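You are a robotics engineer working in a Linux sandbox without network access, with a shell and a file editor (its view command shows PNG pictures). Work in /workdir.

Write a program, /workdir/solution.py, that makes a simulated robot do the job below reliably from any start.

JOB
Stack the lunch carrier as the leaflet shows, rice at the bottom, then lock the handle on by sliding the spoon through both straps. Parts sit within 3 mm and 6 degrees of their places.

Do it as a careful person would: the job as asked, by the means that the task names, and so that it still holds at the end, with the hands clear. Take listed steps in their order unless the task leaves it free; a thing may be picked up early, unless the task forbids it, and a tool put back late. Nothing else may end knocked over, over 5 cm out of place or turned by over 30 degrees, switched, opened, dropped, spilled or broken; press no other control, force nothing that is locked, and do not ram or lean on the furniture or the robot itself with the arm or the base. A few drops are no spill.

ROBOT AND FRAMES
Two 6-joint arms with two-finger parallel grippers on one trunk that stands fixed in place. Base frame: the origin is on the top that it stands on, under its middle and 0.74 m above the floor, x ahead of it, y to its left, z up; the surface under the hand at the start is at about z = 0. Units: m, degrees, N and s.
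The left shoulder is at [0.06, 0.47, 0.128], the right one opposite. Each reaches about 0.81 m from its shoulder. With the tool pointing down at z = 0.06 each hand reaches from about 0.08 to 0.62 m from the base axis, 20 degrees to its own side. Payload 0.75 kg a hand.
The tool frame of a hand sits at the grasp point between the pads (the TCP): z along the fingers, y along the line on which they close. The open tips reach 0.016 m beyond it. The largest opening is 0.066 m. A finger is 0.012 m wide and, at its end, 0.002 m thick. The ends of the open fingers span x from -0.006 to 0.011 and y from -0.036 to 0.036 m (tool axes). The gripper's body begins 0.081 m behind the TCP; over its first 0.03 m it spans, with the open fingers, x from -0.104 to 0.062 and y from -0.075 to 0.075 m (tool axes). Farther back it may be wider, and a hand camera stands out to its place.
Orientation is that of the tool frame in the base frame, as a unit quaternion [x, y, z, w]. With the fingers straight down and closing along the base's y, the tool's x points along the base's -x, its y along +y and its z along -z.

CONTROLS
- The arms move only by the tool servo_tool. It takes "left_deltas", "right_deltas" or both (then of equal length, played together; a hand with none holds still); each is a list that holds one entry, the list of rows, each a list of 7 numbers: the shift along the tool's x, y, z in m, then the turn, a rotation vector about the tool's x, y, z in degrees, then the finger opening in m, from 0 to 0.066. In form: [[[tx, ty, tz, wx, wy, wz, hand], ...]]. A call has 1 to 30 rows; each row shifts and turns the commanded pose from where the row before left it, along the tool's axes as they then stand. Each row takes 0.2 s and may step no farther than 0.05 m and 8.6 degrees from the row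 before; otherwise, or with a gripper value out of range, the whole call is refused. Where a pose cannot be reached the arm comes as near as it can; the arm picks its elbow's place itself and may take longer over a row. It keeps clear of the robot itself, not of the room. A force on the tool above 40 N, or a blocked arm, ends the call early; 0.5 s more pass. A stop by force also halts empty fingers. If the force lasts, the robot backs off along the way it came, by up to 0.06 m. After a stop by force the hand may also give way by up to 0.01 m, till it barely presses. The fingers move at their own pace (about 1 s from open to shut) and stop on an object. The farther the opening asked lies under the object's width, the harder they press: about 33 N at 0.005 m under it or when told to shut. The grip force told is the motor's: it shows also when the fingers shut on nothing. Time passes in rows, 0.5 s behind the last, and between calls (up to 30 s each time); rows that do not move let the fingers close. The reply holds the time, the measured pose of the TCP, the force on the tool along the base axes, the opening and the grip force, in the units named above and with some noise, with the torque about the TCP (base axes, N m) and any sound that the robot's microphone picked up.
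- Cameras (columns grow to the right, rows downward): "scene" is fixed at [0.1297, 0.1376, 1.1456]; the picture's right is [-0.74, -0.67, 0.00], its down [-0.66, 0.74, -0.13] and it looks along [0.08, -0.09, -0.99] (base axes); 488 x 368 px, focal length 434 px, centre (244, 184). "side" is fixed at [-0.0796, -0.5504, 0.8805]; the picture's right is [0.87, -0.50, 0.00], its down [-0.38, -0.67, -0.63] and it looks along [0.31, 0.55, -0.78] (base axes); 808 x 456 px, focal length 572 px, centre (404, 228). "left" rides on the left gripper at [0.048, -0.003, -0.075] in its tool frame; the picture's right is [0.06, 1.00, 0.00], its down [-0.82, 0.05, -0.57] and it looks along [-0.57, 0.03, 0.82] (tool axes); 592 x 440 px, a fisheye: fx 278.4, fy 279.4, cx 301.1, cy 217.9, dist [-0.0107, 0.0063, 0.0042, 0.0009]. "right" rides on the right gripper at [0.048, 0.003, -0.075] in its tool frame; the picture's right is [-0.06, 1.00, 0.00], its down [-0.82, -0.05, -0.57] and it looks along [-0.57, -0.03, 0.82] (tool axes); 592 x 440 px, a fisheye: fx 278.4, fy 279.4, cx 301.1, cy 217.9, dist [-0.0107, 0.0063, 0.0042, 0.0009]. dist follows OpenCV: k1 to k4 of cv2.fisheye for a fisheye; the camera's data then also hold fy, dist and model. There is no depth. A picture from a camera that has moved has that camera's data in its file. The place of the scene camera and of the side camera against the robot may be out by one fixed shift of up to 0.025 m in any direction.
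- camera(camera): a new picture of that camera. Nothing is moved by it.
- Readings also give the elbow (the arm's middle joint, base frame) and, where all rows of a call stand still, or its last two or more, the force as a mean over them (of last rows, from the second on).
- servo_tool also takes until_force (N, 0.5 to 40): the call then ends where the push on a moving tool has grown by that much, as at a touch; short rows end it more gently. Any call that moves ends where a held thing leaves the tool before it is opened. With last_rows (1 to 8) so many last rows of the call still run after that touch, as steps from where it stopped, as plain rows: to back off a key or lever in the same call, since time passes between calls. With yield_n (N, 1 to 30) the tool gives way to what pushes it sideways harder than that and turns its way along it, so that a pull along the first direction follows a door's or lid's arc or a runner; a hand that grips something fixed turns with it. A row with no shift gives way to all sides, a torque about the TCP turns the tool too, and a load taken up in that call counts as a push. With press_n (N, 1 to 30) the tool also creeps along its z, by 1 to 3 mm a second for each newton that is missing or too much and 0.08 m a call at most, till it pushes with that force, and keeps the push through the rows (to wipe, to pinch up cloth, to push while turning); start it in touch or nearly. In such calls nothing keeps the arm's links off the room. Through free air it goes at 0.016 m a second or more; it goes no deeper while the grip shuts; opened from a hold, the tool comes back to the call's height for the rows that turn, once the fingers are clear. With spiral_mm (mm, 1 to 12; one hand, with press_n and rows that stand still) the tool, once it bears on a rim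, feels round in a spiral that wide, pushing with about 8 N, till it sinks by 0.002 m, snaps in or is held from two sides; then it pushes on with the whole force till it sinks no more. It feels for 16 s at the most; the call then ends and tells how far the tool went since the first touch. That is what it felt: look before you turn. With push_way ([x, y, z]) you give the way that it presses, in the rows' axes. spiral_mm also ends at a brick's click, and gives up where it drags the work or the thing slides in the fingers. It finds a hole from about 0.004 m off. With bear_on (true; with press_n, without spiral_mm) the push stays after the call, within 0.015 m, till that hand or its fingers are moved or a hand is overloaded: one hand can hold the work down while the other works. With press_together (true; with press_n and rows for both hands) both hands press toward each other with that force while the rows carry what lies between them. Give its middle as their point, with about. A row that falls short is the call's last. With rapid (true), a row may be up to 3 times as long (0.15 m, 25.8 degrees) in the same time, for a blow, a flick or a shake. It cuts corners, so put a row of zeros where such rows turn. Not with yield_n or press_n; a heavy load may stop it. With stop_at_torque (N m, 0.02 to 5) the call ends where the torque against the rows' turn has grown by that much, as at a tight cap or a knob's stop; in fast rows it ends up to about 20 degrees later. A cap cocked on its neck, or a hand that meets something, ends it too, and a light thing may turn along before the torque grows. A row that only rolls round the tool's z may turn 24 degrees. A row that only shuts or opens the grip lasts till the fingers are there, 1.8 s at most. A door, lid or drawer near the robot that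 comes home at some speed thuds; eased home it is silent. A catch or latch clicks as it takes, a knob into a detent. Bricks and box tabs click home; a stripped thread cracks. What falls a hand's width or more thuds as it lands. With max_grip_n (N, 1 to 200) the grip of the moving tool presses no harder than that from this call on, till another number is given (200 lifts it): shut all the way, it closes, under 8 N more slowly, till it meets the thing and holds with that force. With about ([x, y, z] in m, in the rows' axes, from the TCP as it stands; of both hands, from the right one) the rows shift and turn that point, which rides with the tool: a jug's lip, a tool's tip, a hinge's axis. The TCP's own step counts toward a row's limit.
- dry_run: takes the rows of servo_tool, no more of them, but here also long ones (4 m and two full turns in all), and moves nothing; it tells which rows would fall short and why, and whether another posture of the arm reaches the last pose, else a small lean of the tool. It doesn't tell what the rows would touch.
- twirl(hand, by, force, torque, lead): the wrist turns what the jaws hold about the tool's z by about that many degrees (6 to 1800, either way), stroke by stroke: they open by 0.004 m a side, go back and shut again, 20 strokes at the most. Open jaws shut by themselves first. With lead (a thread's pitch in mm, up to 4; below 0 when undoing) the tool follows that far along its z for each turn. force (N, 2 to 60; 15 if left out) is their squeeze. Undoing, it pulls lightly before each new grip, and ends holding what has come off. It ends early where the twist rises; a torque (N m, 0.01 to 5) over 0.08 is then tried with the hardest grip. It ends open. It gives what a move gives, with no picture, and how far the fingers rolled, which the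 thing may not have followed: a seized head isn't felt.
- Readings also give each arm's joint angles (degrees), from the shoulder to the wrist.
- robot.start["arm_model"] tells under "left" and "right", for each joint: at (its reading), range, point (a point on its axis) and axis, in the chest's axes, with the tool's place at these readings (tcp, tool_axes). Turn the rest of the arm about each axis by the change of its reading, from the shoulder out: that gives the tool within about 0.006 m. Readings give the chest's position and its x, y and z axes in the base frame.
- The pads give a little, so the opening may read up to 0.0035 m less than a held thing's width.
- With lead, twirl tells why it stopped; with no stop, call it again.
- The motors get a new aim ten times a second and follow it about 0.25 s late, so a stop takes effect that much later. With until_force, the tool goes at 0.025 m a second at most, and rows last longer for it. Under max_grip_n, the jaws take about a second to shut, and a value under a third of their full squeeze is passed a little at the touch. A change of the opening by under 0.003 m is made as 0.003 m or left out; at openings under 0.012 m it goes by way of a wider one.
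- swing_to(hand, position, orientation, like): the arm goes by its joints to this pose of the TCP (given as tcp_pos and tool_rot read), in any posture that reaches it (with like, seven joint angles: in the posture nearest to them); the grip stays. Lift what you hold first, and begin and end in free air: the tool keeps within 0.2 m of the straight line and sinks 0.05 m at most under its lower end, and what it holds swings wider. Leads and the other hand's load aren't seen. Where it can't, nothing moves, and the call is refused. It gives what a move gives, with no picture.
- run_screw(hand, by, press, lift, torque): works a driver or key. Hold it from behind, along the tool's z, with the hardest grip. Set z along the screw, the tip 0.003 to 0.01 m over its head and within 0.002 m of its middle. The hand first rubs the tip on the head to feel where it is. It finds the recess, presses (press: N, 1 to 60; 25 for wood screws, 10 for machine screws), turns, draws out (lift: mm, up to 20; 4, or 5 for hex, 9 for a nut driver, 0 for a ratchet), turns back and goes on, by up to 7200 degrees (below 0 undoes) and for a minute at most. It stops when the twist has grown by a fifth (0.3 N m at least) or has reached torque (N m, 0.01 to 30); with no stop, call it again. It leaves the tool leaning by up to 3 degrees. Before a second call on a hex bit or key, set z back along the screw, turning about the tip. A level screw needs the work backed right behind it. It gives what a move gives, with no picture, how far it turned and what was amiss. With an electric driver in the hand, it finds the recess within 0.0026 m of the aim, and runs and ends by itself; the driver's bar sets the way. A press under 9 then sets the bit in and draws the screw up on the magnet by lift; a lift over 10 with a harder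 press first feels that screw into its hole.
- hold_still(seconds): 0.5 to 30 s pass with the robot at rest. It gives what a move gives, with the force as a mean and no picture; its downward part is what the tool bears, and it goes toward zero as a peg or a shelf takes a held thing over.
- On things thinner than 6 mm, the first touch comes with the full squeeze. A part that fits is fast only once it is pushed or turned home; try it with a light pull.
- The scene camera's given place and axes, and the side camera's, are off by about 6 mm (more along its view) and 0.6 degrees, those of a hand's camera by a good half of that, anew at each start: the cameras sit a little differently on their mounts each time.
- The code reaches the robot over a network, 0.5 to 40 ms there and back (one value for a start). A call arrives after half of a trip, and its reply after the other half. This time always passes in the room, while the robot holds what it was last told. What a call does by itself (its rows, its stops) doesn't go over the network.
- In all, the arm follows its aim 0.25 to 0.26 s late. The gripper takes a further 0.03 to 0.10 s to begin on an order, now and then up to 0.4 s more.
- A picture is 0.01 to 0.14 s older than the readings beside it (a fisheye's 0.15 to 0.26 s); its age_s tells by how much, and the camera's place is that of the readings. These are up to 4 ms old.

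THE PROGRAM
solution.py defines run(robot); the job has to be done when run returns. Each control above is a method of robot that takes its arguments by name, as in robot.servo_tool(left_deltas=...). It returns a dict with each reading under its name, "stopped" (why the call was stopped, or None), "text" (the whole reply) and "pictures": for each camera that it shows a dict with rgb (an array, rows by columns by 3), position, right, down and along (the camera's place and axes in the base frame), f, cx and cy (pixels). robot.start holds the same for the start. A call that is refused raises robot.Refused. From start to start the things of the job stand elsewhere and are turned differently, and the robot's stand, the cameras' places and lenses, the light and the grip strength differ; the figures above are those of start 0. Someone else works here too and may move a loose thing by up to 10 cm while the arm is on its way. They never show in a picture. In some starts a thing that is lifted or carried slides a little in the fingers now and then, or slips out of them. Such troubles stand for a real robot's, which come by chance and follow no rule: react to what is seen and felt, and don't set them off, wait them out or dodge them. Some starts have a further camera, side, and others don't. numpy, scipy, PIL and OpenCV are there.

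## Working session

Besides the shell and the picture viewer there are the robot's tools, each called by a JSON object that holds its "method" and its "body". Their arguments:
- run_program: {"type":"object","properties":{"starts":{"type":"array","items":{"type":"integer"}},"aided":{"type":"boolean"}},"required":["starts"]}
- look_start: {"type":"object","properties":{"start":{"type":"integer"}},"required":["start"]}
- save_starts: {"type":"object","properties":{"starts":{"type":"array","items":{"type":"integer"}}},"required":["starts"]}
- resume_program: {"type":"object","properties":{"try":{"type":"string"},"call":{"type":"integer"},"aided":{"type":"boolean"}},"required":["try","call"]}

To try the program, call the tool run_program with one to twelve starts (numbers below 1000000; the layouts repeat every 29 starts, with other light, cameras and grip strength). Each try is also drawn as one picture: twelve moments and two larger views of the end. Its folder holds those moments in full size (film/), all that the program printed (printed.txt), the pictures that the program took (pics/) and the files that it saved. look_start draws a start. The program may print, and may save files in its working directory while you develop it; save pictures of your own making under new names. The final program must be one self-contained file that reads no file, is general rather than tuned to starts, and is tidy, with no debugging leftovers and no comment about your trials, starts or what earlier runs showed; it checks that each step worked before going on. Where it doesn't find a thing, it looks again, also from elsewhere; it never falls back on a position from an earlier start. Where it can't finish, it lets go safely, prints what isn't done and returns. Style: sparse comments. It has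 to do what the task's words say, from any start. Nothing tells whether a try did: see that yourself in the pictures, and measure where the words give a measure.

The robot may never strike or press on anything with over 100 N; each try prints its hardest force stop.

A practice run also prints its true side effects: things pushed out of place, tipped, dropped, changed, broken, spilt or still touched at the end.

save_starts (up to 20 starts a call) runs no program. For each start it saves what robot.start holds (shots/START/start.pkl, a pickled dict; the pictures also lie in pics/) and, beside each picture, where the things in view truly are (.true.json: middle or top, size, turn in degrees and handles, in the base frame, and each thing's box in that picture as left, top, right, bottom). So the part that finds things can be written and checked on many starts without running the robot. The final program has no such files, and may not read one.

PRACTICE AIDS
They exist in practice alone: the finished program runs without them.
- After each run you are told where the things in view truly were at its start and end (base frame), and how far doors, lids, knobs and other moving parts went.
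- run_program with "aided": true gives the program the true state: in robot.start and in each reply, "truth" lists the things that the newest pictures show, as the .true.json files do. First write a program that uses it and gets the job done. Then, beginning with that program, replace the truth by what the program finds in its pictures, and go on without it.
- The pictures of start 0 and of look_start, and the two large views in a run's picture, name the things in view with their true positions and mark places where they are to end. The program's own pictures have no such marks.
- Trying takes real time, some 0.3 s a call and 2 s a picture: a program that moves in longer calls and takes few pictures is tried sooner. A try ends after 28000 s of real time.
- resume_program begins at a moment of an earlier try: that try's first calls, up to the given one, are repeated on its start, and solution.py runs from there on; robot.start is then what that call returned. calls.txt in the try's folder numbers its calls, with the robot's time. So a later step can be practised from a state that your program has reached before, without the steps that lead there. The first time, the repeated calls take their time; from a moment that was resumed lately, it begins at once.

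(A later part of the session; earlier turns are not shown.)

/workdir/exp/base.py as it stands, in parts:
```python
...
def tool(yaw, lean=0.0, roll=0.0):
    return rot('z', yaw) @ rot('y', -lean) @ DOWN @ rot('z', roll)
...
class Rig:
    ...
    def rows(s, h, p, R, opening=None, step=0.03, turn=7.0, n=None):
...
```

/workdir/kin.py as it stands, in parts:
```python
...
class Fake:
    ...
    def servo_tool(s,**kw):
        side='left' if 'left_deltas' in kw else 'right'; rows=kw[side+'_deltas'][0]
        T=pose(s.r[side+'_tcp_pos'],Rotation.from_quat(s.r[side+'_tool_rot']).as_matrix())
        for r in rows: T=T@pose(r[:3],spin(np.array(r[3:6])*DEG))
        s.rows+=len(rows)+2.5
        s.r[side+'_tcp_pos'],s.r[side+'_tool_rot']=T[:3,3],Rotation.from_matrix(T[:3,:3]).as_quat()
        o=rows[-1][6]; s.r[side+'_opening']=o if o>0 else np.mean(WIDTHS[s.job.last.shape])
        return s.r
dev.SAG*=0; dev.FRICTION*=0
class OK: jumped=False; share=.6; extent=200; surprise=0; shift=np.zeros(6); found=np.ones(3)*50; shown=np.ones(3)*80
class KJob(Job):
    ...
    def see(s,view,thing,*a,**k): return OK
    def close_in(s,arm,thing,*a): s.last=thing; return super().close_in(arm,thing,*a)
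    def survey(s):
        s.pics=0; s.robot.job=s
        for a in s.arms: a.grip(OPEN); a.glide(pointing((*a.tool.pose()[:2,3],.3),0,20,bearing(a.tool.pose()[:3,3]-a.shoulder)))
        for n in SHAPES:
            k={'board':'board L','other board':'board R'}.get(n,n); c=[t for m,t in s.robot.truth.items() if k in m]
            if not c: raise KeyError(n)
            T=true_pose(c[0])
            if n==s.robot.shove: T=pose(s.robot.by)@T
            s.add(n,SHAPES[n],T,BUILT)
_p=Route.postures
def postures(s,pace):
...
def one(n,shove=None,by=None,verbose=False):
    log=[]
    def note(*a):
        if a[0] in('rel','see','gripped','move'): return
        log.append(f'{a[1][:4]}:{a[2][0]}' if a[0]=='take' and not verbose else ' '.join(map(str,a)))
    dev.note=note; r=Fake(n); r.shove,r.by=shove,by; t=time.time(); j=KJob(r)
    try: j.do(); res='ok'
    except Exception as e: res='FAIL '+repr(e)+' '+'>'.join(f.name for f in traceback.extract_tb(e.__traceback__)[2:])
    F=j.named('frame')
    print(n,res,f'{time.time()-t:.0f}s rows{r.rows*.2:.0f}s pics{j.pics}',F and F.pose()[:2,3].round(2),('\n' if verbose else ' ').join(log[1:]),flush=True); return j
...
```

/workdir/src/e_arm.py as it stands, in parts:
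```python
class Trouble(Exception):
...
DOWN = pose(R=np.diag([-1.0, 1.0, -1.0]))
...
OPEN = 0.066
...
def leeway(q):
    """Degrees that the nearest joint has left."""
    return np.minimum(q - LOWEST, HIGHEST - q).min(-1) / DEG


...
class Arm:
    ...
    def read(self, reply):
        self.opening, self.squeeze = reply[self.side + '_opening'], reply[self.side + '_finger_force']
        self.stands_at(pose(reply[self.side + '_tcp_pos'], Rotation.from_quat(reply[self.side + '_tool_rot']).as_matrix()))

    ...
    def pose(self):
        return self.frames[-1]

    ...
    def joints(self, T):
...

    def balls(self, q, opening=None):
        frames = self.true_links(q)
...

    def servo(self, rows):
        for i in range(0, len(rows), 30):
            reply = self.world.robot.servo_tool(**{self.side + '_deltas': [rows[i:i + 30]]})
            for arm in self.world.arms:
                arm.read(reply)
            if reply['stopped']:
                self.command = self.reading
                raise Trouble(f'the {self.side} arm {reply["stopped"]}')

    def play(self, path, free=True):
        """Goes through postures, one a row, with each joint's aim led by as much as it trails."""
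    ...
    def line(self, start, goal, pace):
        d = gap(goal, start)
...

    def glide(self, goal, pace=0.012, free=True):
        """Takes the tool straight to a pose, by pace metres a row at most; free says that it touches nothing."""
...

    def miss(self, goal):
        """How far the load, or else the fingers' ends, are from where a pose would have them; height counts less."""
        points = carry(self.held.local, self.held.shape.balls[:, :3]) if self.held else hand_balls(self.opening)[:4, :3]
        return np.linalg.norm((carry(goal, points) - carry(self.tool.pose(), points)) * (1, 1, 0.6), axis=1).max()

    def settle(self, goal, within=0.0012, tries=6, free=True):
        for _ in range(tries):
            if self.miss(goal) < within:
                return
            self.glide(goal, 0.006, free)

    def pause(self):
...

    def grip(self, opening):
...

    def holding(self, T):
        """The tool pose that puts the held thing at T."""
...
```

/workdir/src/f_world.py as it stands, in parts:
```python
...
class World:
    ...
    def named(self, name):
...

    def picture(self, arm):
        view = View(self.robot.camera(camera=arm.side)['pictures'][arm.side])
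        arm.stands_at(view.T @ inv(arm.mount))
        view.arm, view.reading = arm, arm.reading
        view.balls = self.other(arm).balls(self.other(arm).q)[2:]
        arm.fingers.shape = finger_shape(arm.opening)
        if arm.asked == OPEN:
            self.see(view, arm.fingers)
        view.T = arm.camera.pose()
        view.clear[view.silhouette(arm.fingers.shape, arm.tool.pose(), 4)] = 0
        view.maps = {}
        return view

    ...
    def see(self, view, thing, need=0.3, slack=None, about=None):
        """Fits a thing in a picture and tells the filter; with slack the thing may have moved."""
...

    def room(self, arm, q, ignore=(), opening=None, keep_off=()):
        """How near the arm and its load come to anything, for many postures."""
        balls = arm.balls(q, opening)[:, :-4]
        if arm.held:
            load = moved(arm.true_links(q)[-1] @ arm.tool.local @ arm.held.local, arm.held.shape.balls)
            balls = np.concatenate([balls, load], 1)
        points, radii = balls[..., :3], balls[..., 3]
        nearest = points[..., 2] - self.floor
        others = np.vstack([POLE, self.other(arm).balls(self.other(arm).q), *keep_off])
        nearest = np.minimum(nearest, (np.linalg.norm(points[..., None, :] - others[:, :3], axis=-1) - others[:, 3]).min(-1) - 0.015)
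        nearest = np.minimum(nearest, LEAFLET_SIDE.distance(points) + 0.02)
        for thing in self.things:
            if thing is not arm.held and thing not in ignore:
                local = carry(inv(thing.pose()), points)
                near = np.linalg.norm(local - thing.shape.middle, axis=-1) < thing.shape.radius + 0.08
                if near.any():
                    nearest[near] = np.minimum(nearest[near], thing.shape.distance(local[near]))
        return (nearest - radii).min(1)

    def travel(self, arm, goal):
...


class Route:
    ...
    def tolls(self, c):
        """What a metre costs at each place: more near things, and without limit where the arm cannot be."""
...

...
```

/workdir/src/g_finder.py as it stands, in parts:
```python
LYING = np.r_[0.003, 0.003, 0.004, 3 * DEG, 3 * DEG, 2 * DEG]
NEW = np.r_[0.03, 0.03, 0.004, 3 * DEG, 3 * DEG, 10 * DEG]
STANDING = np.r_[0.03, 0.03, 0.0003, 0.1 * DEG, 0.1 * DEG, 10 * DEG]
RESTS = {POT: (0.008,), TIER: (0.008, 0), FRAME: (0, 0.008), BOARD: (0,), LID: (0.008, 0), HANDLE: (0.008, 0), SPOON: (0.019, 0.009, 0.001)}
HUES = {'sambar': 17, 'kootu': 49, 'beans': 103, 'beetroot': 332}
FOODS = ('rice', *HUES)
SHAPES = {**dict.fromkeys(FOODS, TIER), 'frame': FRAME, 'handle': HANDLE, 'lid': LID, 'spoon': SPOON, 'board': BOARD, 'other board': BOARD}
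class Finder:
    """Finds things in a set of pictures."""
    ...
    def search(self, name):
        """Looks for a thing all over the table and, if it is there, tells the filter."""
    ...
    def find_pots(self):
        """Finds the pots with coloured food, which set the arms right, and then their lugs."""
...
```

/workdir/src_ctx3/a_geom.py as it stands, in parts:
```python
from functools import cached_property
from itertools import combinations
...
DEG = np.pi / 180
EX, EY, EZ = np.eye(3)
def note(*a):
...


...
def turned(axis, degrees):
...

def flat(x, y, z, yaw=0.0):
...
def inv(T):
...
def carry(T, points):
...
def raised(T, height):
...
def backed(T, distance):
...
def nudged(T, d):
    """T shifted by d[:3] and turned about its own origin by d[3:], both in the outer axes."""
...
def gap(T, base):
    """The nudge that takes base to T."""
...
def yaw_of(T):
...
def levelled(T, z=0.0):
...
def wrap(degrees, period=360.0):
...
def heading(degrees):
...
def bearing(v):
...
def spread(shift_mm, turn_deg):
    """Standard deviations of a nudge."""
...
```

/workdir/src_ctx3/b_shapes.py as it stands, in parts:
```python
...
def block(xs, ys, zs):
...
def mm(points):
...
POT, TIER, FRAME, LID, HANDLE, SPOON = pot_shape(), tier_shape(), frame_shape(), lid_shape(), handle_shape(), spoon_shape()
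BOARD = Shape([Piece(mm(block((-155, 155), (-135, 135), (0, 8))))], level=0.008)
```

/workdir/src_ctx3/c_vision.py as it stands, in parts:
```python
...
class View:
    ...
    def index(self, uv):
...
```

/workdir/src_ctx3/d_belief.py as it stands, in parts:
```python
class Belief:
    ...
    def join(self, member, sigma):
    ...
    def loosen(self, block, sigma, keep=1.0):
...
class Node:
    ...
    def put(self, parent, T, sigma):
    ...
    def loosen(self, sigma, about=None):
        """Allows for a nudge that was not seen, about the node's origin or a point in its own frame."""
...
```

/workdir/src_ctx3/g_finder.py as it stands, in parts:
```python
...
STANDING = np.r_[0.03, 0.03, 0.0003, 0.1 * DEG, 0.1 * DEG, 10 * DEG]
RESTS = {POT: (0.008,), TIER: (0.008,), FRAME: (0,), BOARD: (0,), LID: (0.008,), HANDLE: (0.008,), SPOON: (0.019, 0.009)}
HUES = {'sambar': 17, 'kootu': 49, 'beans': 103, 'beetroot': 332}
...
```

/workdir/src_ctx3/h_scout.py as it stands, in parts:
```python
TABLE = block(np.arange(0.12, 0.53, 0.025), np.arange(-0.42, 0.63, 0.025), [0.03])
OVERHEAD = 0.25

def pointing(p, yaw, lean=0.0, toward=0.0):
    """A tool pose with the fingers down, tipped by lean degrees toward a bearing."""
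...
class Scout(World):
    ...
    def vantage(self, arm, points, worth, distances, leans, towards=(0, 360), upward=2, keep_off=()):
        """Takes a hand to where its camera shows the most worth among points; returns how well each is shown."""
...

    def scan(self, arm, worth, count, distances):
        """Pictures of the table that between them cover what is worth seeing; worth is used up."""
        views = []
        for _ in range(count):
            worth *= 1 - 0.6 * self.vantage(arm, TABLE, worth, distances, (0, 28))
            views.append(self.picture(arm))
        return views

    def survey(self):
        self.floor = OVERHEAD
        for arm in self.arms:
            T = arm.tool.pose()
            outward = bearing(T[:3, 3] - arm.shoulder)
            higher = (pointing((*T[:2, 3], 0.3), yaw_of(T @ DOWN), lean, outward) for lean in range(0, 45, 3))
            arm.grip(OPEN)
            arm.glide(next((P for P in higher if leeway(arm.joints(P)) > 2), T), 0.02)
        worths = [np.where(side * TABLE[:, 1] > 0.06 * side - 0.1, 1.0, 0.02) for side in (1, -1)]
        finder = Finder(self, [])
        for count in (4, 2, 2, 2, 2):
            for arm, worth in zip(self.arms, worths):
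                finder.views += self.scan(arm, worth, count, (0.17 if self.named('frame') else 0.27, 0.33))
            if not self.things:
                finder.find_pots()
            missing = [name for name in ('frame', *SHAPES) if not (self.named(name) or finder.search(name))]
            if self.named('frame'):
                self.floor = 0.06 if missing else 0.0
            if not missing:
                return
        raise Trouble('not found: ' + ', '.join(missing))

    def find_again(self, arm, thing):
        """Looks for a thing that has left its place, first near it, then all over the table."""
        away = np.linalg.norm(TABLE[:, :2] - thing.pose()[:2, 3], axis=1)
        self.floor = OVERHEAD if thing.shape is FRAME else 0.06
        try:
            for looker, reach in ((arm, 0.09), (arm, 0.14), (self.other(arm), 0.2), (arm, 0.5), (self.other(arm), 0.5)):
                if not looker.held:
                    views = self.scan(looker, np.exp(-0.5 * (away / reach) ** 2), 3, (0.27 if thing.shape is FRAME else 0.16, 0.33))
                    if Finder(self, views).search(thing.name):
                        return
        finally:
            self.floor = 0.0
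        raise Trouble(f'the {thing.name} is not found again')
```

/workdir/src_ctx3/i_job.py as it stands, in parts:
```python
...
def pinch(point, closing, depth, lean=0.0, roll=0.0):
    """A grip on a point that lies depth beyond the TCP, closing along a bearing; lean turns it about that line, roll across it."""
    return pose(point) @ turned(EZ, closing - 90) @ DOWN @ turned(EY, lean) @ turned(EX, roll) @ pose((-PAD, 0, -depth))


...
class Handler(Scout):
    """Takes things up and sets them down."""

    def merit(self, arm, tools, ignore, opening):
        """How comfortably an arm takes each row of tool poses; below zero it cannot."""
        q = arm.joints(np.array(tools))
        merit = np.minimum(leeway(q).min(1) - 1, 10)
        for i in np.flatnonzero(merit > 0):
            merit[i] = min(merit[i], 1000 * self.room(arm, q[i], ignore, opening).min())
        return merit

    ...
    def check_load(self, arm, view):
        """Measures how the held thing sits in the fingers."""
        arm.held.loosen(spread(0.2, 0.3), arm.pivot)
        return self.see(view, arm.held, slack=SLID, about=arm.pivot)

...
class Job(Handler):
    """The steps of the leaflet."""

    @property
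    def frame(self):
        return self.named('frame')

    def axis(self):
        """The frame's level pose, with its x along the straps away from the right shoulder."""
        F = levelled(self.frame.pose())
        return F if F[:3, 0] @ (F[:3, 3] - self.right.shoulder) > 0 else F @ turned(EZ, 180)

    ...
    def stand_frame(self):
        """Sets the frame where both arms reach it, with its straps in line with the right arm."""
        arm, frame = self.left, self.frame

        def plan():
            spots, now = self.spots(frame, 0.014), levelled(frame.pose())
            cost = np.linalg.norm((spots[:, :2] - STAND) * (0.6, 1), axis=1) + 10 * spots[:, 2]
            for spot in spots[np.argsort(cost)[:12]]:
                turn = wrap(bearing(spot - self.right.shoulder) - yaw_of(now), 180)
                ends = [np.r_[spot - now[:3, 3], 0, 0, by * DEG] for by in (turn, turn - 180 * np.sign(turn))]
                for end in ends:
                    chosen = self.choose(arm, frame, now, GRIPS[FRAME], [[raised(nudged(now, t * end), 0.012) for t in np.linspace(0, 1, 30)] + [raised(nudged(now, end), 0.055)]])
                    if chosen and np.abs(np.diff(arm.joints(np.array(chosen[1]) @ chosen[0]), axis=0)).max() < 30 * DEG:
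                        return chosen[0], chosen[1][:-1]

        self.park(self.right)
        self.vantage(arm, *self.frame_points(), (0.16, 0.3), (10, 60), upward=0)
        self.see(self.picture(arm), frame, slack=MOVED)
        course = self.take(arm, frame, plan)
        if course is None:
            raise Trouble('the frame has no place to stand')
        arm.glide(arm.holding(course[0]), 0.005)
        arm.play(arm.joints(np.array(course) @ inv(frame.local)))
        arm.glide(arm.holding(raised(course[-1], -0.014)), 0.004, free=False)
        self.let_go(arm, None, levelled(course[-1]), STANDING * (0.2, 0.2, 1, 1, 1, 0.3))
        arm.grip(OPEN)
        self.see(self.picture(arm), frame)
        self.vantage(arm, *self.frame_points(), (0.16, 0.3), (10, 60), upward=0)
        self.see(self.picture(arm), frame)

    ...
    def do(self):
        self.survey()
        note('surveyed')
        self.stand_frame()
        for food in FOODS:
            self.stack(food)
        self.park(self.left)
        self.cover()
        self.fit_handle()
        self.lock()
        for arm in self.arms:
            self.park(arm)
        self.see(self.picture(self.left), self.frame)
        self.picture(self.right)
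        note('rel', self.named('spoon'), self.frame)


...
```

```bash
cd /workdir && python - <<'E'
p='src/g_finder.py'; s=open(p).read()
s=s.replace("FRAME: (0, 0.008)","FRAME: (0,)"); open(p,'w').write(s)
p='src/e_arm.py'; s=open(p).read()
s=s.replace('''    def miss(self''','''    def retreat(self, distance):
        self.play(self.line(self.tool.pose(), backed(self.tool.pose(), distance), 0.012), free=False)

    def miss(self''')
s=s.replace("def settle(self, goal, within=0.0012, tries=6, free=True):","def settle(self, goal, within, tries):").replace("self.glide(goal, 0.006, free)","self.glide(goal, 0.005)")
open(p,'w').write(s)
p='src/h_scout.py'; s=open(p).read()
a=s.index("            if not missing:\n")
s=s[:a]+'''            if not missing:
                return
        self.floor = 0.0
        if any(SHAPES[name] is not BOARD for name in missing):
            raise Trouble('not found: ' + ', '.join(missing))

    def lookers(self, thing):
        """The empty hands, the nearer one first."""
        return sorted((arm for arm in self.arms if not arm.held), key=lambda arm: np.linalg.norm(thing.pose()[:3, 3] - arm.shoulder))

    def look_at(self, arm, thing):
        points = carry(thing.pose(), thing.shape.balls[:, :3])
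        self.vantage(arm, points, np.ones(len(points)), (0.14, 0.3), (10, 60), upward=0)
        return self.picture(arm)

    def find_again(self, thing):
        """Looks for a thing that has left its place, first near it, then all over the table."""
        away, hands = np.linalg.norm(TABLE[:, :2] - thing.pose()[:2, 3], axis=1), self.lookers(thing)
        self.floor = OVERHEAD if thing.shape is FRAME else 0.06
        try:
            for hand, reach in ((0, 0.09), (0, 0.14), (-1, 0.2), (0, 0.5), (-1, 0.5)):
                views = self.scan(hands[hand], np.exp(-0.5 * (away / reach) ** 2), 3, (0.27 if thing.shape is FRAME else 0.16, 0.33))
                if Finder(self, views).search(thing.name):
                    return
        finally:
            self.floor = 0.0
        raise Trouble(f'the {thing.name} is not found again')
'''
open(p,'w').write(s)
E
cat > src/i_handler.py <<'E'


PAD = 0.004
MOVED = np.r_[0.012, 0.012, 0.002, 2 * DEG, 2 * DEG, 8 * DEG]
SLID = spread(3, 4)
BUILT = spread(0.7, 0.5)


def pinch(point, closing, depth, lean=0.0, roll=0.0):
    """A grip on a point that lies depth beyond the TCP, closing along a bearing; lean turns it about that line, roll across it."""
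    return pose(point) @ turned(EZ, closing - 90) @ DOWN @ turned(EY, lean) @ turned(EX, roll) @ pose((-PAD, 0, -depth))


def rim_grips(offsets):
    return [(abs(offset) / 10 + abs(lean) / 6, pinch(0.0528 * heading(side + offset) + 0.045 * EZ, side + offset + flip, 0.003, lean))
            for side in (90, 270) for offset in offsets for flip in (0, 180) for lean in (0, -10, 10)]


GRIPS = {
    TIER: rim_grips((0, -12, 12)),
    FRAME: [(abs(lean) / 10, pinch((x, 0, 0.226), closing, 0.0, lean))
            for x in (-0.0593, 0.0593) for closing in (0, 180) for lean in (0, -15, 15, -30, 30)],
    LID: [(lean / 10, pinch((0, 0, 0.019), closing, 0.009, lean)) for closing in range(0, 360, 20) for lean in (15, 22, 29, 36)],
    HANDLE: [(abs(roll) / 10, pinch((0, 0, 0.05), closing, 0.002, 0, roll)) for closing in (0, 180) for roll in range(-42, 43, 6)],
    SPOON: [(abs(lean) / 10 + cost, pinch((0.0783, 0, 0.002), 270, depth, lean))
            for cost, depth in ((0, 0.008), (7, 0.0125)) for lean in (0, -10, 10)]}
ANY_RIM_GRIPS = rim_grips((0, -20, 20, -40, 40))
OPENINGS = {TIER: 0.026, FRAME: 0.03, LID: 0.046, HANDLE: 0.044, SPOON: 0.048}
WIDTHS = {TIER: (0.0015, 0.007), FRAME: (0.001, 0.007), LID: (0.016, 0.026), HANDLE: (0.009, 0.018), SPOON: (0.022, 0.031)}


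def grips(arm, thing):
    low, high = WIDTHS[thing.shape]
    return low < arm.opening < high


class Handler(Scout):
    """Takes things up and sets them down."""

    handled = None

    def merit(self, arm, tools, ignore, opening):
        """How comfortably an arm takes each row of tool poses; below zero it cannot."""
        q = arm.joints(np.array(tools))
        merit = np.minimum(leeway(q).min(1) - 1, 10)
        for i in np.flatnonzero(merit > 0):
            merit[i] = min(merit[i], 1000 * self.room(arm, q[i], ignore, opening).min())
        return merit

    def choose(self, arm, thing, T, choice, courses, ignore=()):
        """The best of a choice of grips on a thing at T, and the course (poses of the thing) that it allows; or None."""
        standoff = 0.062 if thing.shape is FRAME else 0.08
        ignore, opening = (thing, *ignore), OPENINGS[thing.shape]
        picks = self.merit(arm, [[T @ G, backed(T @ G, standoff), raised(T @ G, standoff)] for _, G in choice], ignore, opening)
        options = []
        for (cost, G), pick in zip(choice, picks):
            if pick > 0:
                for course, place in zip(courses, self.merit(arm, [[P @ G for P in course] for course in courses], ignore, opening)):
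                    if place > 0:
                        options.append((min(pick, place) + 0.2 * (pick + place) - cost + self.rng.normal(0, 0.2), G, course))
        return max(options, key=lambda option: option[0])[1:] if options else None

    def spots(self, thing, margin):
        """Points where a thing can stand free, wholly on the table or on a board."""
        points = block(np.arange(0.12, 0.44, 0.01), np.arange(-0.36, 0.5, 0.01), [0.01])
        footprint = max(0.058, np.hypot(*thing.shape.balls[:, :2].T).max() - 0.01)
        free = np.min([np.linalg.norm(points - p * (1, 1, 0), axis=1) - r
                       for p, r in ((EZ, 0.08), (self.left.shoulder, 0.14), (self.right.shoulder, 0.14))], 0) > footprint
        rests = np.zeros(len(points))
        for other in self.things:
            local = carry(inv(levelled(other.pose())), points)
            if other.shape is BOARD:
                beyond = np.abs(local[:, :2]) - other.shape.pieces[0].points[:, :2].max(0)
                inside = beyond.max(1) < -footprint
                free &= inside | (np.linalg.norm(beyond.clip(0), axis=1) > footprint + 0.004)
                rests[inside] = BOARD.level
            elif other is not thing:
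                free &= np.linalg.norm(local[:, None, :2] - other.shape.balls[:, :2], axis=2).min(1) > footprint + margin
        return np.c_[points[:, :2], rests][free]

    def park(self, arm):
        outward = heading(-25 if arm is self.left else 25)
        self.travel(arm, pointing(arm.shoulder * (1, 1, 0) + 0.3 * outward + 0.22 * EZ, bearing(outward)))

    def take(self, arm, thing, grip):
        """Brings the open fingers round a thing in stages, looking whether it is still there, and shuts them."""
        note('take', thing.name, arm.side, 'q', (arm.joints(thing.pose() @ grip) / DEG).round())
        self.handled = thing
        stages = (0.062, 0.04, 0.0) if thing.shape is FRAME else (0.08, 0.03, 0.0)
        arm.grip(OPEN)
        self.travel(arm, backed(thing.pose() @ grip, stages[0]))
        for before, distance in zip(stages, stages[1:]):
            fit = self.see(self.picture(arm), thing, slack=MOVED)
            if not fit.good or fit.jumped and (fit.share < 0.45 or np.linalg.norm(fit.shift[:3]) > 0.008):
                raise Trouble(f'the {thing.name} is not where it was')
            arm.grip(OPENINGS[thing.shape])
            if distance == 0:
                arm.settle(backed(thing.pose() @ grip, before - 0.005), 0.002, 2)
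            arm.glide(backed(thing.pose() @ grip, distance))
        arm.settle(thing.pose() @ grip, 0.0014, 3)
        arm.grip(0.0)
        note('gripped', arm.opening)
        if not grips(arm, thing):
            raise Trouble(f'the fingers have missed the {thing.name}')
        if thing.parent is None:
            thing.home = thing.pose()
        arm.held, arm.pivot = thing, carry(grip, (PAD, 0, 0.006))
        thing.put(arm.tool, thing.pose(), BUILT)
        thing.loosen(SLID, arm.pivot)

    def sees_load(self, arm, view):
        """Measures how the held thing sits in the fingers."""
        arm.held.loosen(spread(0.2, 0.3), arm.pivot)
        return grips(arm, arm.held) and any(self.see(view, arm.held, 0.33, slack, arm.pivot).good for slack in (SLID, 3 * SLID))

    def check_load(self, arm):
        if not self.sees_load(arm, self.picture(arm)):
            raise Trouble(f'the {arm.held.name} is not seen in the fingers')

    def let_go(self, arm, parent, T, sigma):
        thing, arm.held = arm.held, None
        thing.put(parent, T, sigma)
        arm.grip(OPENINGS[thing.shape])
        arm.retreat(0.055 if thing.shape is FRAME else 0.032)

    def set_down(self, arm, T):
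        thing = arm.held
        self.travel(arm, arm.holding(raised(T, 0.03)))
        self.sees_load(arm, self.picture(arm))
        arm.glide(arm.holding(raised(T, 0.008)))
        arm.settle(arm.holding(raised(T, 0.008)), 0.002, 2)
        arm.glide(arm.holding(raised(T, -0.002)), 0.004, free=False)
        self.let_go(arm, None, T, np.minimum(STANDING, LYING) if thing.shape is FRAME else LYING)
        self.see(self.picture(arm), thing)
E
cat > src/j_job.py <<'E'


ORDER = (*FOODS, 'lid', 'handle', 'spoon')
STAND = np.array([0.28, 0.04])
STRAP_TOP, PLATE_TOP = 0.248, 0.2323
SEATS = {**{food: 0.004 + 0.04 * i for i, food in enumerate(FOODS)}, 'lid': 0.205, 'handle': 0.229}
TURNS = {TIER: (0, 180), LID: range(0, 360, 20), HANDLE: (0, 180), SPOON: (0,)}
# The spoon's tip along the straps' line and above the handle's plate, and its dip in degrees.
SPOON_WAY = ((-0.1, 0.008, 0), (-0.08, 0.006, 1), (-0.066, 0.003, 1), (-0.066, 0, 1), (-0.052, 0, 0.7), (0, 0, 0.5),
             (0.051, 0, 0.4), (0.067, 0, 0.3), (0.078, 0, 0), (0.078, 0, 0))
SHOVED = STANDING * (0.15, 0.15, 1, 1, 1, 0.3)


def way_in(part, turn):
    """The poses, against the frame's axis, by which a part goes in; the last is its place."""
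    if part.shape is SPOON:
        return [flat(tip, 0, PLATE_TOP + above, 180) @ turned(EY, -dip) @ pose(EX * 0.1008) for tip, above, dip in SPOON_WAY]
    seat = SEATS[part.name]
    heights = {TIER: (STRAP_TOP - 0.022, seat + 0.012), LID: (seat + 0.01,), HANDLE: (STRAP_TOP + 0.004, STRAP_TOP - 0.01)}
    return [flat(0, 0, z, turn) for z in (STRAP_TOP + 0.009, *heights[part.shape], seat)]


class Job(Handler):
    """The steps of the leaflet."""

    stand = turn = None

    @property
    def frame(self):
        return self.named('frame')

    def carrier(self):
        """The frame and the parts that are on it, from the bottom up."""
        return [self.frame] + [part for part in map(self.named, ORDER) if part.parent is self.frame]

    def axis(self):
        """The frame's level pose, with its x along the straps away from the right shoulder."""
        F = levelled(self.frame.pose(), self.frame.pose()[2, 3])
        return F if F[:3, 0] @ (F[:3, 3] - self.right.shoulder) > 0 else F @ turned(EZ, 180)

    def against_axis(self, part):
        return inv(self.axis()) @ part.pose()

    def courses(self, part, turns):
        ways = [way_in(part, turn) for turn in turns]
        return [[self.axis() @ P for P in (way[0], way[len(way) // 2], way[-1])] for way in ways]

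    def seated(self, part):
        T, place, points = self.against_axis(part), way_in(part, 0)[-1], part.shape.balls[:, :3]
        askew = part.shape.period and abs(wrap(yaw_of(T) - yaw_of(place), part.shape.period)) > 5
        rise = (carry(T, points) - carry(place, points))[:, 2]
        return not askew and np.linalg.norm(gap(T, place)[:2]) < 0.0032 and rise.max() < 0.0035 and rise.min() > -0.006

    def engaged(self, part):
        """Whether a part is between the straps or at their tops."""
        return part is not self.frame and FRAME.distance(carry(self.against_axis(part), part.shape.balls[:, :3])).min() < 0.012

    def sees_carrier(self, view, slack=SHOVED):
        fits = [self.see(view, self.frame, slack=slack)] + [self.see(view, part) for part in self.carrier()[1:][-1:]]
        return sum(fit.found.sum() for fit in fits) > 0.33 * sum(fit.extent for fit in fits) + 3

    def stand_frame(self):
        """Sets the empty frame where both arms reach it, with its straps in line with the right arm."""
        arm, frame = self.left, self.frame
        self.park(self.right)
        self.find_carrier()
        spots, now = self.spots(frame, 0.014), levelled(frame.pose(), frame.pose()[2, 3])
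        cost = np.linalg.norm((spots[:, :2] - STAND) * (0.6, 1), axis=1) + 10 * spots[:, 2]
        for spot in spots[np.argsort(cost)[:12]]:
            turn = wrap(bearing(spot - self.right.shoulder) - yaw_of(now), 180)
            for by in (turn, turn - 180 * np.sign(turn)):
                shift = np.r_[spot - now[:3, 3], 0, 0, by * DEG]
                course, end = [raised(nudged(now, t * shift), 0.012) for t in np.linspace(0, 1, 30)], nudged(now, shift)
                for helper in self.arms:
                    chosen = self.choose(helper, frame, now, GRIPS[FRAME], [course + [raised(end, 0.055)]])
                    if chosen and np.abs(np.diff(helper.joints(np.array(course) @ chosen[0]), axis=0)).max() < 30 * DEG:
                        return self.move_frame(helper, chosen[0], course, end)
        raise Trouble('the frame has no place to stand')

    def move_frame(self, arm, grip, course, end):
        self.park(self.other(arm))
        self.take(arm, self.frame, grip)
        arm.glide(arm.holding(course[0]), 0.005)
        arm.play(arm.joints(arm.holding(np.array(course))))
        arm.glide(arm.holding(raised(end, -0.002)), 0.004, free=False)
        self.let_go(arm, None, end, 1.3 * SHOVED)
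        self.stand = end
        arm.grip(OPEN)
        self.see(self.picture(arm), self.frame)
        if not (self.sees_carrier(self.look_at(arm, self.frame)) and self.stands()):
            raise Trouble('the frame does not stand where it was set')

    def stands(self):
        if self.stand is None:
            return False
        T = inv(self.stand) @ self.frame.pose()
        return np.linalg.norm(T[:2, 3]) < 0.018 and abs(wrap(yaw_of(T), 180)) < 10

    def lift(self, arm):
        """Takes the held part off the table, or out of the carrier the way it goes in."""
        part = arm.held
        if self.engaged(part):
            way = (way_in(part, 0)[0] - self.against_axis(part))[:3, 3] * (EX if part.shape is SPOON else EZ)
            arm.glide(pose(self.axis()[:3, :3] @ way) @ arm.tool.pose(), 0.006, free=False)
        elif part.pose()[2, 3] < 0.04:
            arm.glide(raised(arm.tool.pose(), 0.05))

    def relay(self, part, arm, courses):
        """Has a part set down where the arm can take it along one of the courses."""
        spots, choice = self.spots(part, 0.03), ANY_RIM_GRIPS if part.shape is TIER else GRIPS[part.shape]
        spots[:, 2] -= part.shape.balls[:, 2].min()
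        for helper in (self.other(arm), arm):
            self.park(self.other(helper))
            reach = np.max([np.linalg.norm(spots[:, :2] - a.shoulder[:2], axis=1) for a in (arm, helper)], 0)
            for spot in spots[np.argsort(np.maximum(reach, 0.36) + self.rng.uniform(0, 0.01, len(spots)))[:15]]:
                places = [flat(*spot, bearing(spot - arm.shoulder) + yaw) for yaw in (90, 270, 120, 300, 60, 240, 0, 180)]
                places = [P for P in places if self.choose(arm, part, P, GRIPS[part.shape], courses, self.carrier())]
                chosen = places and self.choose(helper, part, part.pose(), choice, [[raised(P, 0.04), P] for P in places])
                if chosen:
                    self.take(helper, part, chosen[0])
                    self.lift(helper)
                    self.check_load(helper)
                    return self.set_down(helper, chosen[1][-1])
        raise Trouble(f'the {part.name} is out of reach')

    def fetch(self, arm, part):
        """Takes a part up with a grip that allows it to go in, and notes its turn against the frame's axis."""
        self.turn = None
        for _ in range(3):
            self.park(self.other(arm))
            courses = self.courses(part, TURNS[part.shape])
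            chosen = self.choose(arm, part, part.pose(), GRIPS[part.shape], courses, self.carrier())
            if chosen:
                self.turn = yaw_of(inv(self.axis()) @ chosen[1][-1])
                self.take(arm, part, chosen[0])
                self.lift(arm)
                return self.check_load(arm)
            self.relay(part, arm, courses)
        raise Trouble(f'the {part.name} is out of reach')

    def post(self, arm, part):
        """Sets the other hand where it sees a part go in and is out of the arm's way."""
        looker, toward = self.other(arm), yaw_of(self.axis())
        keep_off = list(arm.balls(arm.joints(arm.holding(np.array(self.courses(part, [self.turn])[0])))))
        if part.shape is TIER:
            points, pick = FRAME.balls[:, :3], ((0.18, 0.28), (45, 75), (toward + 30, toward + 75))
        else:
            points = mm(np.vstack([block((-70, -59, 0, 59, 70), (-15, 15), (230, 245)), block([0], (0, 14, 27), (280, 300))]))
            pick = (0.09, 0.15), (30, 55), (toward - 115, toward - 65)
        self.vantage(looker, carry(self.axis(), points), np.ones(len(points)), *pick, 0, keep_off)
        if not self.sees_carrier(self.picture(looker), 3 * SHOVED):
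            raise Trouble('the carrier is not where it was')

    def watch(self, arm):
        """Looks at the load and the carrier with both hands."""
        own, others = self.picture(arm), self.picture(self.other(arm))
        if not self.sees_load(arm, own):
            raise Trouble(f'the {arm.held.name} is not seen in the fingers')
        if not self.sees_carrier(others):
            raise Trouble('the carrier is not where it was')
        self.see(others, arm.held)
        self.sees_carrier(own, None)
        note('rel', arm.held, self.frame)

    def insert(self, arm, part, offset):
        """Takes the held part in, looking at it and setting it right at each stage."""
        def goal(P):
            return arm.holding(self.axis() @ pose(offset) @ P)

        *stages, place = way_in(part, self.turn)
        self.travel(arm, goal(stages[0]))
        for stage in stages:
            if stage is not stages[0]:
                arm.glide(goal(stage), np.clip(arm.miss(goal(stage)) / 12, 0.003, 0.008))
            self.watch(arm)
            if stage is not stages[0] and arm.miss(goal(stage)) > 0.005:
                raise Trouble(f'the {part.name} is caught on its way in')
            for _ in range(3):
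                if arm.miss(goal(stage)) < 0.0015:
                    break
                arm.settle(goal(stage), 0.0011, 6)
                self.watch(arm)
        arm.glide(goal(raised(place, -0.001 if part.shape is SPOON else -0.0035)), 0.003, free=False)
        self.watch(arm)
        if not self.seated(part):
            raise Trouble(f'the {part.name} does not go home')
        self.let_go(arm, self.frame, self.axis() @ place, 2 * BUILT)

    def inspect(self, part, hands):
        seen = [self.see(self.picture(hand), part, slack=SLID).good for hand in hands]
        note('rel', part, self.frame)
        if not (any(seen) and self.seated(part)):
            raise Trouble(f'the {part.name} does not sit in its place')

    def fit(self, part, offset):
        arm = self.left if part.shape is TIER else self.right
        restand = len(self.carrier()) == 1 and not self.stands()
        for hand in self.arms:
            if hand.held and (restand or hand.held is not part or hand is not arm):
                self.set_down(hand, hand.held.home)
        if restand:
            self.stand_frame()
        if not arm.held:
            self.fetch(arm, part)
        self.post(arm, part)
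        self.insert(arm, part, offset)
        self.inspect(part, (arm, self.other(arm)))

    def clear(self, arm, keep):
        """Gets a hand clear of everything; what it still holds is put back, unless it may keep a sound grip."""
        arm.pause()
        thing = arm.held
        if thing and grips(arm, thing):
            self.lift(arm)
            if not (keep and self.sees_load(arm, self.picture(arm))):
                self.set_down(arm, thing.home)
            return
        if thing:
            arm.held = None
            if thing is self.frame:
                thing.put(None, levelled(thing.pose()), 2 * SHOVED)
            elif self.engaged(thing):
                T = thing.pose()
                thing.put(self.frame, T if thing.shape is SPOON else levelled(T, self.axis()[2, 3] + SEATS[thing.name]), SLID)
            else:
                thing.put(None, levelled(thing.pose(), RESTS[thing.shape][0]), NEW)
        if arm.asked == 0:
            arm.grip(min(OPEN, arm.opening + 0.012))
        if self.room(arm, arm.q[None])[0] < 0.015:
            arm.retreat(0.04)

    def find_carrier(self):
        for widen in (0, 3, 8, 8):
            self.floor = OVERHEAD if widen else 0.0
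            try:
                view = self.look_at(self.lookers(self.frame)[0], self.frame)
            finally:
                self.floor = 0.0
            self.frame.loosen(widen * SHOVED * (1, 1, 0, 0, 0, 0.5))
            for part in self.carrier()[1:][-1:]:
                self.see(view, part, 0.4)
            if self.sees_carrier(view, 3 * SHOVED):
                return
            if len(self.carrier()) == 1:
                break
        self.find_again(self.frame)

    def recover(self, keep):
        """Gets the hands clear after a trouble, and looks where things are now."""
        for arm in self.arms:
            self.clear(arm, keep and self.turn is not None and arm.held is not self.frame)
        thing = self.handled
        if thing and thing is not self.frame and thing.parent is None:
            self.find_again(thing)
        for part in self.carrier()[1:][-1:]:
            if part is thing and not any(self.see(self.look_at(hand, part), part, 0.4, 2 * SLID).good for hand in self.lookers(part)):
                part.put(None, levelled(part.pose()), NEW)
                self.find_again(part)
        self.find_carrier()

    def next_part(self):
        parts = self.carrier()[1:]
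        if parts and not self.seated(parts[-1]):
            return parts[-1]
        return self.named(ORDER[len(parts)]) if len(parts) < len(ORDER) else None

    def do(self):
        self.survey()
        note('surveyed')
        troubles = 0
        for _ in range(40):
            try:
                if troubles:
                    self.recover(keep=troubles % 3 > 0)
                part = self.next_part()
                if part is None:
                    self.park(self.right)
                    return self.inspect(self.named('spoon'), [self.left])
                self.fit(part, self.rng.normal(0, 0.001, 3) * (troubles > 1))
                troubles = 0
            except Trouble as trouble:
                print(trouble)
                note('TROUBLE', trouble)
                troubles += 1
                if troubles == 10:
                    break

    def leave(self):
        """Lets go of anything that is held and takes the hands away."""
        def lower(arm):
            arm.glide(arm.holding(levelled(arm.held.pose(), 0.006)), 0.005, free=False)

        for arm in self.arms:
            if arm.held or arm.asked == 0:
                attempt(self.clear, arm, False)
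            if arm.held:
                attempt(lower, arm)
                attempt(self.let_go, arm, None, arm.held.pose(), NEW)
        for arm in self.arms[::-1]:
            attempt(self.park, arm)

    def undone(self):
        parts = {name: self.named(name) for name in ORDER}
        return [name for name, part in parts.items() if not (part and self.frame and part.parent is self.frame and self.seated(part))]


def attempt(action, *arguments):
    try:
        action(*arguments)
    except Trouble as trouble:
        print(trouble)


def run(robot):
    job = Job(robot)
    attempt(job.do)
    job.leave()
    print('not in place: ' + ', '.join(job.undone()) if job.undone() else 'the carrier is stacked and locked')
E
rm src/i_job.py; python build.py rec log
```

```text
1707 lines
```

```bash
cd /workdir && ls src && wc -l src/*.py && tail -12 src/j_job.py
```

```text
a_geom.py
b_shapes.py
c_vision.py
d_belief.py
e_arm.py
f_world.py
g_finder.py
h_scout.py
i_handler.py
j_job.py
  107 src/a_geom.py
  157 src/b_shapes.py
  255 src/c_vision.py
   56 src/d_belief.py
  239 src/e_arm.py
  178 src/f_world.py
  100 src/g_finder.py
   96 src/h_scout.py
  134 src/i_handler.py
  318 src/j_job.py
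 1640 total
def attempt(action, *arguments):
    try:
        action(*arguments)
    except Trouble as trouble:
        print(trouble)


def run(robot):
    job = Job(robot)
    attempt(job.do)
    job.leave()
    print('not in place: ' + ', '.join(job.undone()) if job.undone() else 'the carrier is stacked and locked')
```

```bash
cd /workdir && export OMP_NUM_THREADS=1 OPENBLAS_NUM_THREADS=1 && python - <<'E'
def sub(p, *pairs):
    s=open(p).read()
    for a,b in pairs:
        assert s.count(a)==1,(p,a,s.count(a))
        s=s.replace(a,b)
    open(p,'w').write(s)
def cut(p,a,b,new):
    s=open(p).read(); i=s.index(a); j=s.index(b,i) if b else len(s); open(p,'w').write(s[:i]+new+s[j:])
sub('src/a_geom.py',("from functools","from contextlib import contextmanager\nfrom functools"))
sub('src/e_arm.py',("""            reply = self.world.robot.servo_tool(**{self.side + '_deltas': [rows[i:i + 30]]})
""","""            try:
                reply = self.world.robot.servo_tool(**{self.side + '_deltas': [rows[i:i + 30]]})
            except self.world.robot.Refused as refusal:
                self.command = self.reading
                raise Trouble(f'the {self.side} arm refuses a move: {refusal}')
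"""),("self.opening, self.squeeze = reply[self.side + '_opening'], reply[self.side + '_finger_force']","self.opening = reply[self.side + '_opening']"))
sub('src/f_world.py',("    def picture(self, arm):",'''    @contextmanager
    def above(self, floor):
        """Keeps the arms above a height while it is not known what stands on the table."""
        before, self.floor = self.floor, floor
        try:
            yield
        finally:
            self.floor = before

    def picture(self, arm):'''))
sub('src/g_finder.py',("RESTS = {","UPRIGHT = np.minimum(STANDING, 2 * LYING)\nRESTS = {"))
sub('src/h_scout.py',("OVERHEAD = 0.25","OVER_FRAME, OVER_PARTS = 0.25, 0.06"))
cut('src/h_scout.py','    def survey(self):','    def lookers(','''    def survey(self):
        for arm in self.arms:
            T = arm.tool.pose()
            outward = bearing(T[:3, 3] - arm.shoulder)
            higher = (pointing((*T[:2, 3], 0.3), yaw_of(T @ DOWN), lean, outward) for lean in range(0, 45, 3))
            arm.grip(OPEN)
            arm.glide(next((P for P in higher if leeway(arm.joints(P)) > 2), T), 0.02)
        worths = [np.where(side * TABLE[:, 1] > 0.06 * side - 0.1, 1.0, 0.02) for side in (1, -1)]
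        finder = Finder(self, [])
        for count in (4, 2, 2, 2, 2):
            with self.above(OVER_PARTS if self.named('frame') else OVER_FRAME):
                for arm, worth in zip(self.arms, worths):
                    finder.views += self.scan(arm, worth, count)
            if not self.things:
                finder.find_pots()
            missing = [name for name in ('frame', *SHAPES) if not (self.named(name) or finder.search(name))]
            if not missing:
                return
        if any(SHAPES[name] is not BOARD for name in missing):
            raise Trouble('not found: ' + ', '.join(missing))

''')
sub('src/h_scout.py',("def scan(self, arm, worth, count, distances):","def scan(self, arm, worth, count):"),
 ("self.vantage(arm, TABLE, worth, distances, (0, 28))","self.vantage(arm, TABLE, worth, (max(0.16, self.floor + 0.02), 0.33), (0, 28))"))
cut('src/h_scout.py',"        self.floor = OVERHEAD if thing","        raise Trouble(f'the {thing.name} is not found again')",'''        for hand, reach in ((0, 0.09), (0, 0.14), (-1, 0.2), (0, 0.5), (-1, 0.5)):
            with self.above(OVER_FRAME if thing.shape is FRAME else OVER_PARTS):
                views = self.scan(hands[hand], np.exp(-0.5 * (away / reach) ** 2), 3)
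            if Finder(self, views).search(thing.name):
                return
''')
sub('src/i_handler.py',("        if thing.parent is None:\n            thing.home","        if thing.pose()[2, 3] < 0.03 and not self.engaged(thing):\n            thing.home"),
 ("np.minimum(STANDING, LYING) if thing","UPRIGHT if thing"))
sub('src/i_handler.py',("        if thing.pose()[2, 3] < 0.03 and not self.engaged(thing):\n            thing.home","        if thing.parent is None:\n            thing.home"))
p='src/j_job.py'
sub(p,("SHOVED = STANDING * (0.15, 0.15, 1, 1, 1, 0.3)","SHOVED = np.r_[0.0045, 0.0045, 0, 0, 0, 3 * DEG]"),
 ("    stand = turn = None\n","    stand, turn, stacked = None, None, 0\n"),
 ('''that are on it, from the bottom up."""
        return [self.frame] + [part for part in map(self.named, ORDER) if part.parent is self.frame]''','''that were seen to sit on it, from the bottom up."""
        return [self.frame, *map(self.named, ORDER[:self.stacked])]'''),
 ("self.let_go(arm, None, end, 1.3 * SHOVED)","self.let_go(arm, None, end, UPRIGHT)"),
 ("spots[:, 2] -= part.shape.balls[:, 2].min()","spots[:, 2] -= min(0, part.shape.balls[:, 2].min())"),
 ("thing.put(None, levelled(thing.pose()), 2 * SHOVED)","thing.put(None, levelled(thing.pose()), UPRIGHT)"))
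cut(p,'    def engaged(','    def sees_carrier(','''    def engaged(self, part):
        """Whether a part is on its way into the carrier, or in it."""
        x, y, z = self.against_axis(part)[:3, 3]
        if part.shape is SPOON:
            return -0.2 < x < 0.05 and abs(y) < 0.02 and z > 0.2
        return part is not self.frame and np.hypot(x, y) < 0.03

''')
cut(p,'    def stand_frame(','    def move_frame(','''    def stand_frame(self):
        """Sets the empty frame where both arms reach it, with its straps in line with the right arm."""
        self.find_carrier()
        frame = self.frame
        spots, now = self.spots(frame, 0.014), levelled(frame.pose(), frame.pose()[2, 3])
        cost = np.linalg.norm((spots[:, :2] - STAND) * (0.6, 1), axis=1) + 10 * spots[:, 2]
        for arm in self.arms:
            self.park(self.other(arm))
            for spot in spots[np.argsort(cost)[:12]]:
                turn = wrap(bearing(spot - self.right.shoulder) - yaw_of(now), 180)
                for by in (turn, turn - 180 * np.sign(turn)):
                    shift = np.r_[spot - now[:3, 3], 0, 0, by * DEG]
                    course, end = [raised(nudged(now, t * shift), 0.012) for t in np.linspace(0, 1, 30)], nudged(now, shift)
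                    chosen = self.choose(arm, frame, now, GRIPS[FRAME], [course + [raised(end, 0.055)]])
                    if chosen and np.abs(np.diff(arm.joints(np.array(course) @ chosen[0]), axis=0)).max() < 30 * DEG:
                        return self.move_frame(arm, chosen[0], course, end)
        raise Trouble('the frame has no place to stand')

''')
sub(p,("        self.park(self.other(arm))\n        self.take(arm, self.frame, grip)","        self.take(arm, self.frame, grip)"))
cut(p,'    def lift(','    def relay(','''    def lift(self, arm):
        """Takes the held thing off the table, or out of the carrier the way it goes in."""
        thing = arm.held
        if self.engaged(thing):
            x, _, z = (way_in(thing, 0)[0] - self.against_axis(thing))[:3, 3]
            way = x * self.axis()[:3, 0] if thing.shape is SPOON else max(0, z) * EZ
            arm.glide(pose(way) @ arm.tool.pose(), 0.006, free=False)
        elif thing.pose()[2, 3] < 0.04:
            arm.glide(raised(arm.tool.pose(), 0.05))

''')
cut(p,'    def inspect(','    def clear(','''    def inspect(self, part, hands):
        self.stacked = ORDER.index(part.name)
        seen = [self.see(self.picture(hand), part, slack=SLID).good for hand in hands]
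        note('rel', part, self.frame)
        if not (any(seen) and self.seated(part)):
            raise Trouble(f'the {part.name} does not sit in its place')
        self.stacked += 1

    def fit(self, part, offset):
        arm = self.left if part.shape is TIER else self.right
        if not (self.stacked or self.stands() or self.engaged(part)):
            if arm.held:
                self.set_down(arm, part.home)
            self.stand_frame()
        if not arm.held:
            self.fetch(arm, part)
        self.post(arm, part)
        self.insert(arm, part, offset)
        self.inspect(part, (arm, self.other(arm)))

''')
cut(p,'    def find_carrier(','    def leave(','''    def find_carrier(self):
        """Looks at the frame and, where it has been moved, for it."""
        for widen in (0, 3, 8, 8) if self.stacked else (0,):
            with self.above(OVER_FRAME if widen else OVER_PARTS):
                view = self.look_at(self.lookers(self.frame)[0], self.frame)
            if widen:
                self.frame.loosen(widen * SHOVED)
                self.see(view, self.carrier()[-1], 0.4)
            if self.sees_carrier(view, 3 * SHOVED):
                return
        self.find_again(self.frame)

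    def recover(self, keep):
        """Gets the hands clear after a trouble, and looks where things are now."""
        for arm in self.arms:
            self.clear(arm, keep and self.turn is not None and arm.held is not self.frame)
        self.find_carrier()
        part = self.handled
        if part is None or part in self.carrier() or any(arm.held for arm in self.arms):
            return
        if self.engaged(part) and any(self.see(self.look_at(hand, part), part, 0.4, 2 * SLID).good for hand in self.lookers(part)):
            self.stacked += int(self.seated(part))
        else:
            part.put(None, levelled(part.pose()), NEW)
            self.find_again(part)

    def do(self):
        self.survey()
        note('surveyed')
        troubles = 0
        for _ in range(40):
            try:
                if troubles:
                    self.recover(keep=troubles % 3 > 0)
                if self.stacked == len(ORDER):
                    self.park(self.right)
                    return self.inspect(self.named('spoon'), [self.left])
                self.fit(self.named(ORDER[self.stacked]), self.rng.normal(0, 0.001, 3) * (troubles > 1))
                troubles = 0
            except Trouble as trouble:
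                print(trouble)
                note('TROUBLE', trouble)
                troubles += 1
                if troubles == 10:
                    return

''')
cut(p,'\n    def undone(','\n\ndef attempt','')
sub(p,("""    print('not in place: ' + ', '.join(job.undone()) if job.undone() else 'the carrier is stacked and locked')""",
"""    undone = ORDER[job.stacked:]
    print('not in place: ' + ', '.join(undone) if undone else 'the carrier is stacked and locked')"""))
sub('kin.py',("dev.SAG*=0; dev.FRICTION*=0","Lag.expect=lambda s,t: np.zeros(6)\nLag.learn=lambda s,t,l: None"),("class OK: jumped=False;","class OK: good=True; jumped=False;"),
 ("    def close_in(s,arm,thing,*a): s.last=thing; return super().close_in(arm,thing,*a)\n",""),("s.job.last.shape","s.job.handled.shape"),("try: j.do(); res='ok'","try: j.do(); j.leave(); res='ok' if j.stacked==8 else 'FAIL'"))
E
python build.py rec log; (python kin.py 0 6 16 > /tmp/k1.txt 2>&1 &  python kin.py 22 13 3 > /tmp/k2.txt 2>&1; wait); cat /tmp/k1.txt /tmp/k2.txt | cut -c1-400
```

```text
1706 lines
0 ok 13s rows461s pics128 [0.28 0.04] fram:l rice:l samb:l koot:l bean:l beet:l lid:r hand:r spoo:r
the left arm has no free way
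6 FAIL AttributeError("'View' object has no attribute 'reading'") recover>find_again>search>recall 15s rows268s pics56 [0.28 0.04] fram:l rice:l samb:r samb:l koot:l bean:l noway slow6 TROUBLE the left arm has no free way
16 ok 14s rows474s pics128 [0.24 0.09] fram:l rice:l samb:l koot:l bean:l beet:l lid:r hand:r spoo:r
22 ok 18s rows504s pics133 [0.28 0.04] fram:l rice:l samb:l koot:l koot:l bean:l beet:l lid:r hand:r spoo:r
13 ok 13s rows455s pics128 [0.29 0.04] fram:l rice:l samb:l koot:l bean:l beet:l lid:r hand:r spoo:r
3 ok 12s rows469s pics128 [0.28 0.04] fram:l rice:l samb:l koot:l bean:l beet:l lid:r hand:r spoo:r
```

```bash
cd /workdir && export OMP_NUM_THREADS=1 OPENBLAS_NUM_THREADS=1 && sed -i 's/^    def survey(s):/    def find_again(s,thing): thing.put(None,s.was[thing.name],BUILT)\n    def take(s,arm,thing,g): s.was={thing.name:thing.pose()}; return super().take(arm,thing,g)\n    def survey(s):/; s/    else: dev.note(.noway.)/    else: dev.note("noway"); NOWAY.append((s,s.arm.q.copy(),s.joints(s.ends)))/; s/^_p=Route.postures/NOWAY=[]\n_p=Route.postures/' kin.py && python - <<'E'
from kin import *
j=one(6)
for r,q,Q in NOWAY:
    print((q/DEG).round(),(Q/DEG).round(),r.rooms,r.spare,r.ends.round(2),r.tolls(r.ends))
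E
```

```text
the left arm has no free way
6 ok 22s rows511s pics134 [0.28 0.04] fram:l rice:l samb:r samb:l koot:l bean:l noway slow6 TROUBLE the left arm has no free way bean:l beet:l lid:r hand:r spoo:r
[ -63.   11.   89.   -8.   73. -127.] [[ -63.   11.   89.   -8.   73. -127.]
 [ -43.    3.  105.    9.   76. -116.]] [-0.0026  0.0639] 0 [[-1.16  0.44  0.16 -0.13 -0.12 -0.    2.32]
 [-0.66  0.35  0.14  0.17  0.05  0.    1.89]] [inf  1.]
```

```bash
cd /workdir && export OMP_NUM_THREADS=1 OPENBLAS_NUM_THREADS=1 && cat > ed.py <<'E'
def sub(p, *pairs):
    s=open(p).read()
    for a,b in pairs:
        assert s.count(a)==1,(p,a,s.count(a))
        s=s.replace(a,b)
    open(p,'w').write(s)
def cut(p,a,b,new):
    s=open(p).read(); i=s.index(a); j=s.index(b,i) if b else len(s); open(p,'w').write(s[:i]+new+s[j:])
E
python - <<'E'
from ed import *
sub('src/i_handler.py',("choice, courses, ignore=()):","choice, courses):"),("ignore, opening = (thing, *ignore), OPENINGS[thing.shape]\n        ",""),
 ("def merit(self, arm, tools, ignore, opening):","def merit(self, arm, tools, thing):"),("self.room(arm, q[i], ignore, opening)","self.room(arm, q[i], thing, OPENINGS[thing.shape])"),
 ("for _, G in choice], ignore, opening)","for _, G in choice], thing)"),("for course in courses], ignore, opening)","for course in courses], thing)"),
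 ("        arm.grip(OPEN)\n        self.travel(arm, backed(thing.pose() @ grip, stages[0]))\n","        self.travel(arm, backed(thing.pose() @ grip, stages[0]))\n        arm.grip(OPEN)\n"))
sub('src/f_world.py',("ignore=(), opening","ignore=None, opening"),("if thing is not arm.held and thing not in ignore:","if thing is not arm.held and thing is not ignore:"))
sub('src/j_job.py',("GRIPS[part.shape], courses, self.carrier())]","GRIPS[part.shape], courses)]"),("GRIPS[part.shape], courses, self.carrier())","GRIPS[part.shape], courses)"))
E
(python kin.py $(seq 0 2 28) > /tmp/k1.txt 2>&1 &  python kin.py $(seq 1 2 28) > /tmp/k2.txt 2>&1; wait); cat /tmp/k1.txt /tmp/k2.txt | sed 's/ pics[0-9]*//; s/fram:l rice:l//; s/lid:r hand:r spoo:r//; s/koot:l bean:l beet:l//' | cut -c1-200
```

```text
Still running in the background as job /tmp/bash_jobs.1000/884253ba5b3b (pid 4515).
```

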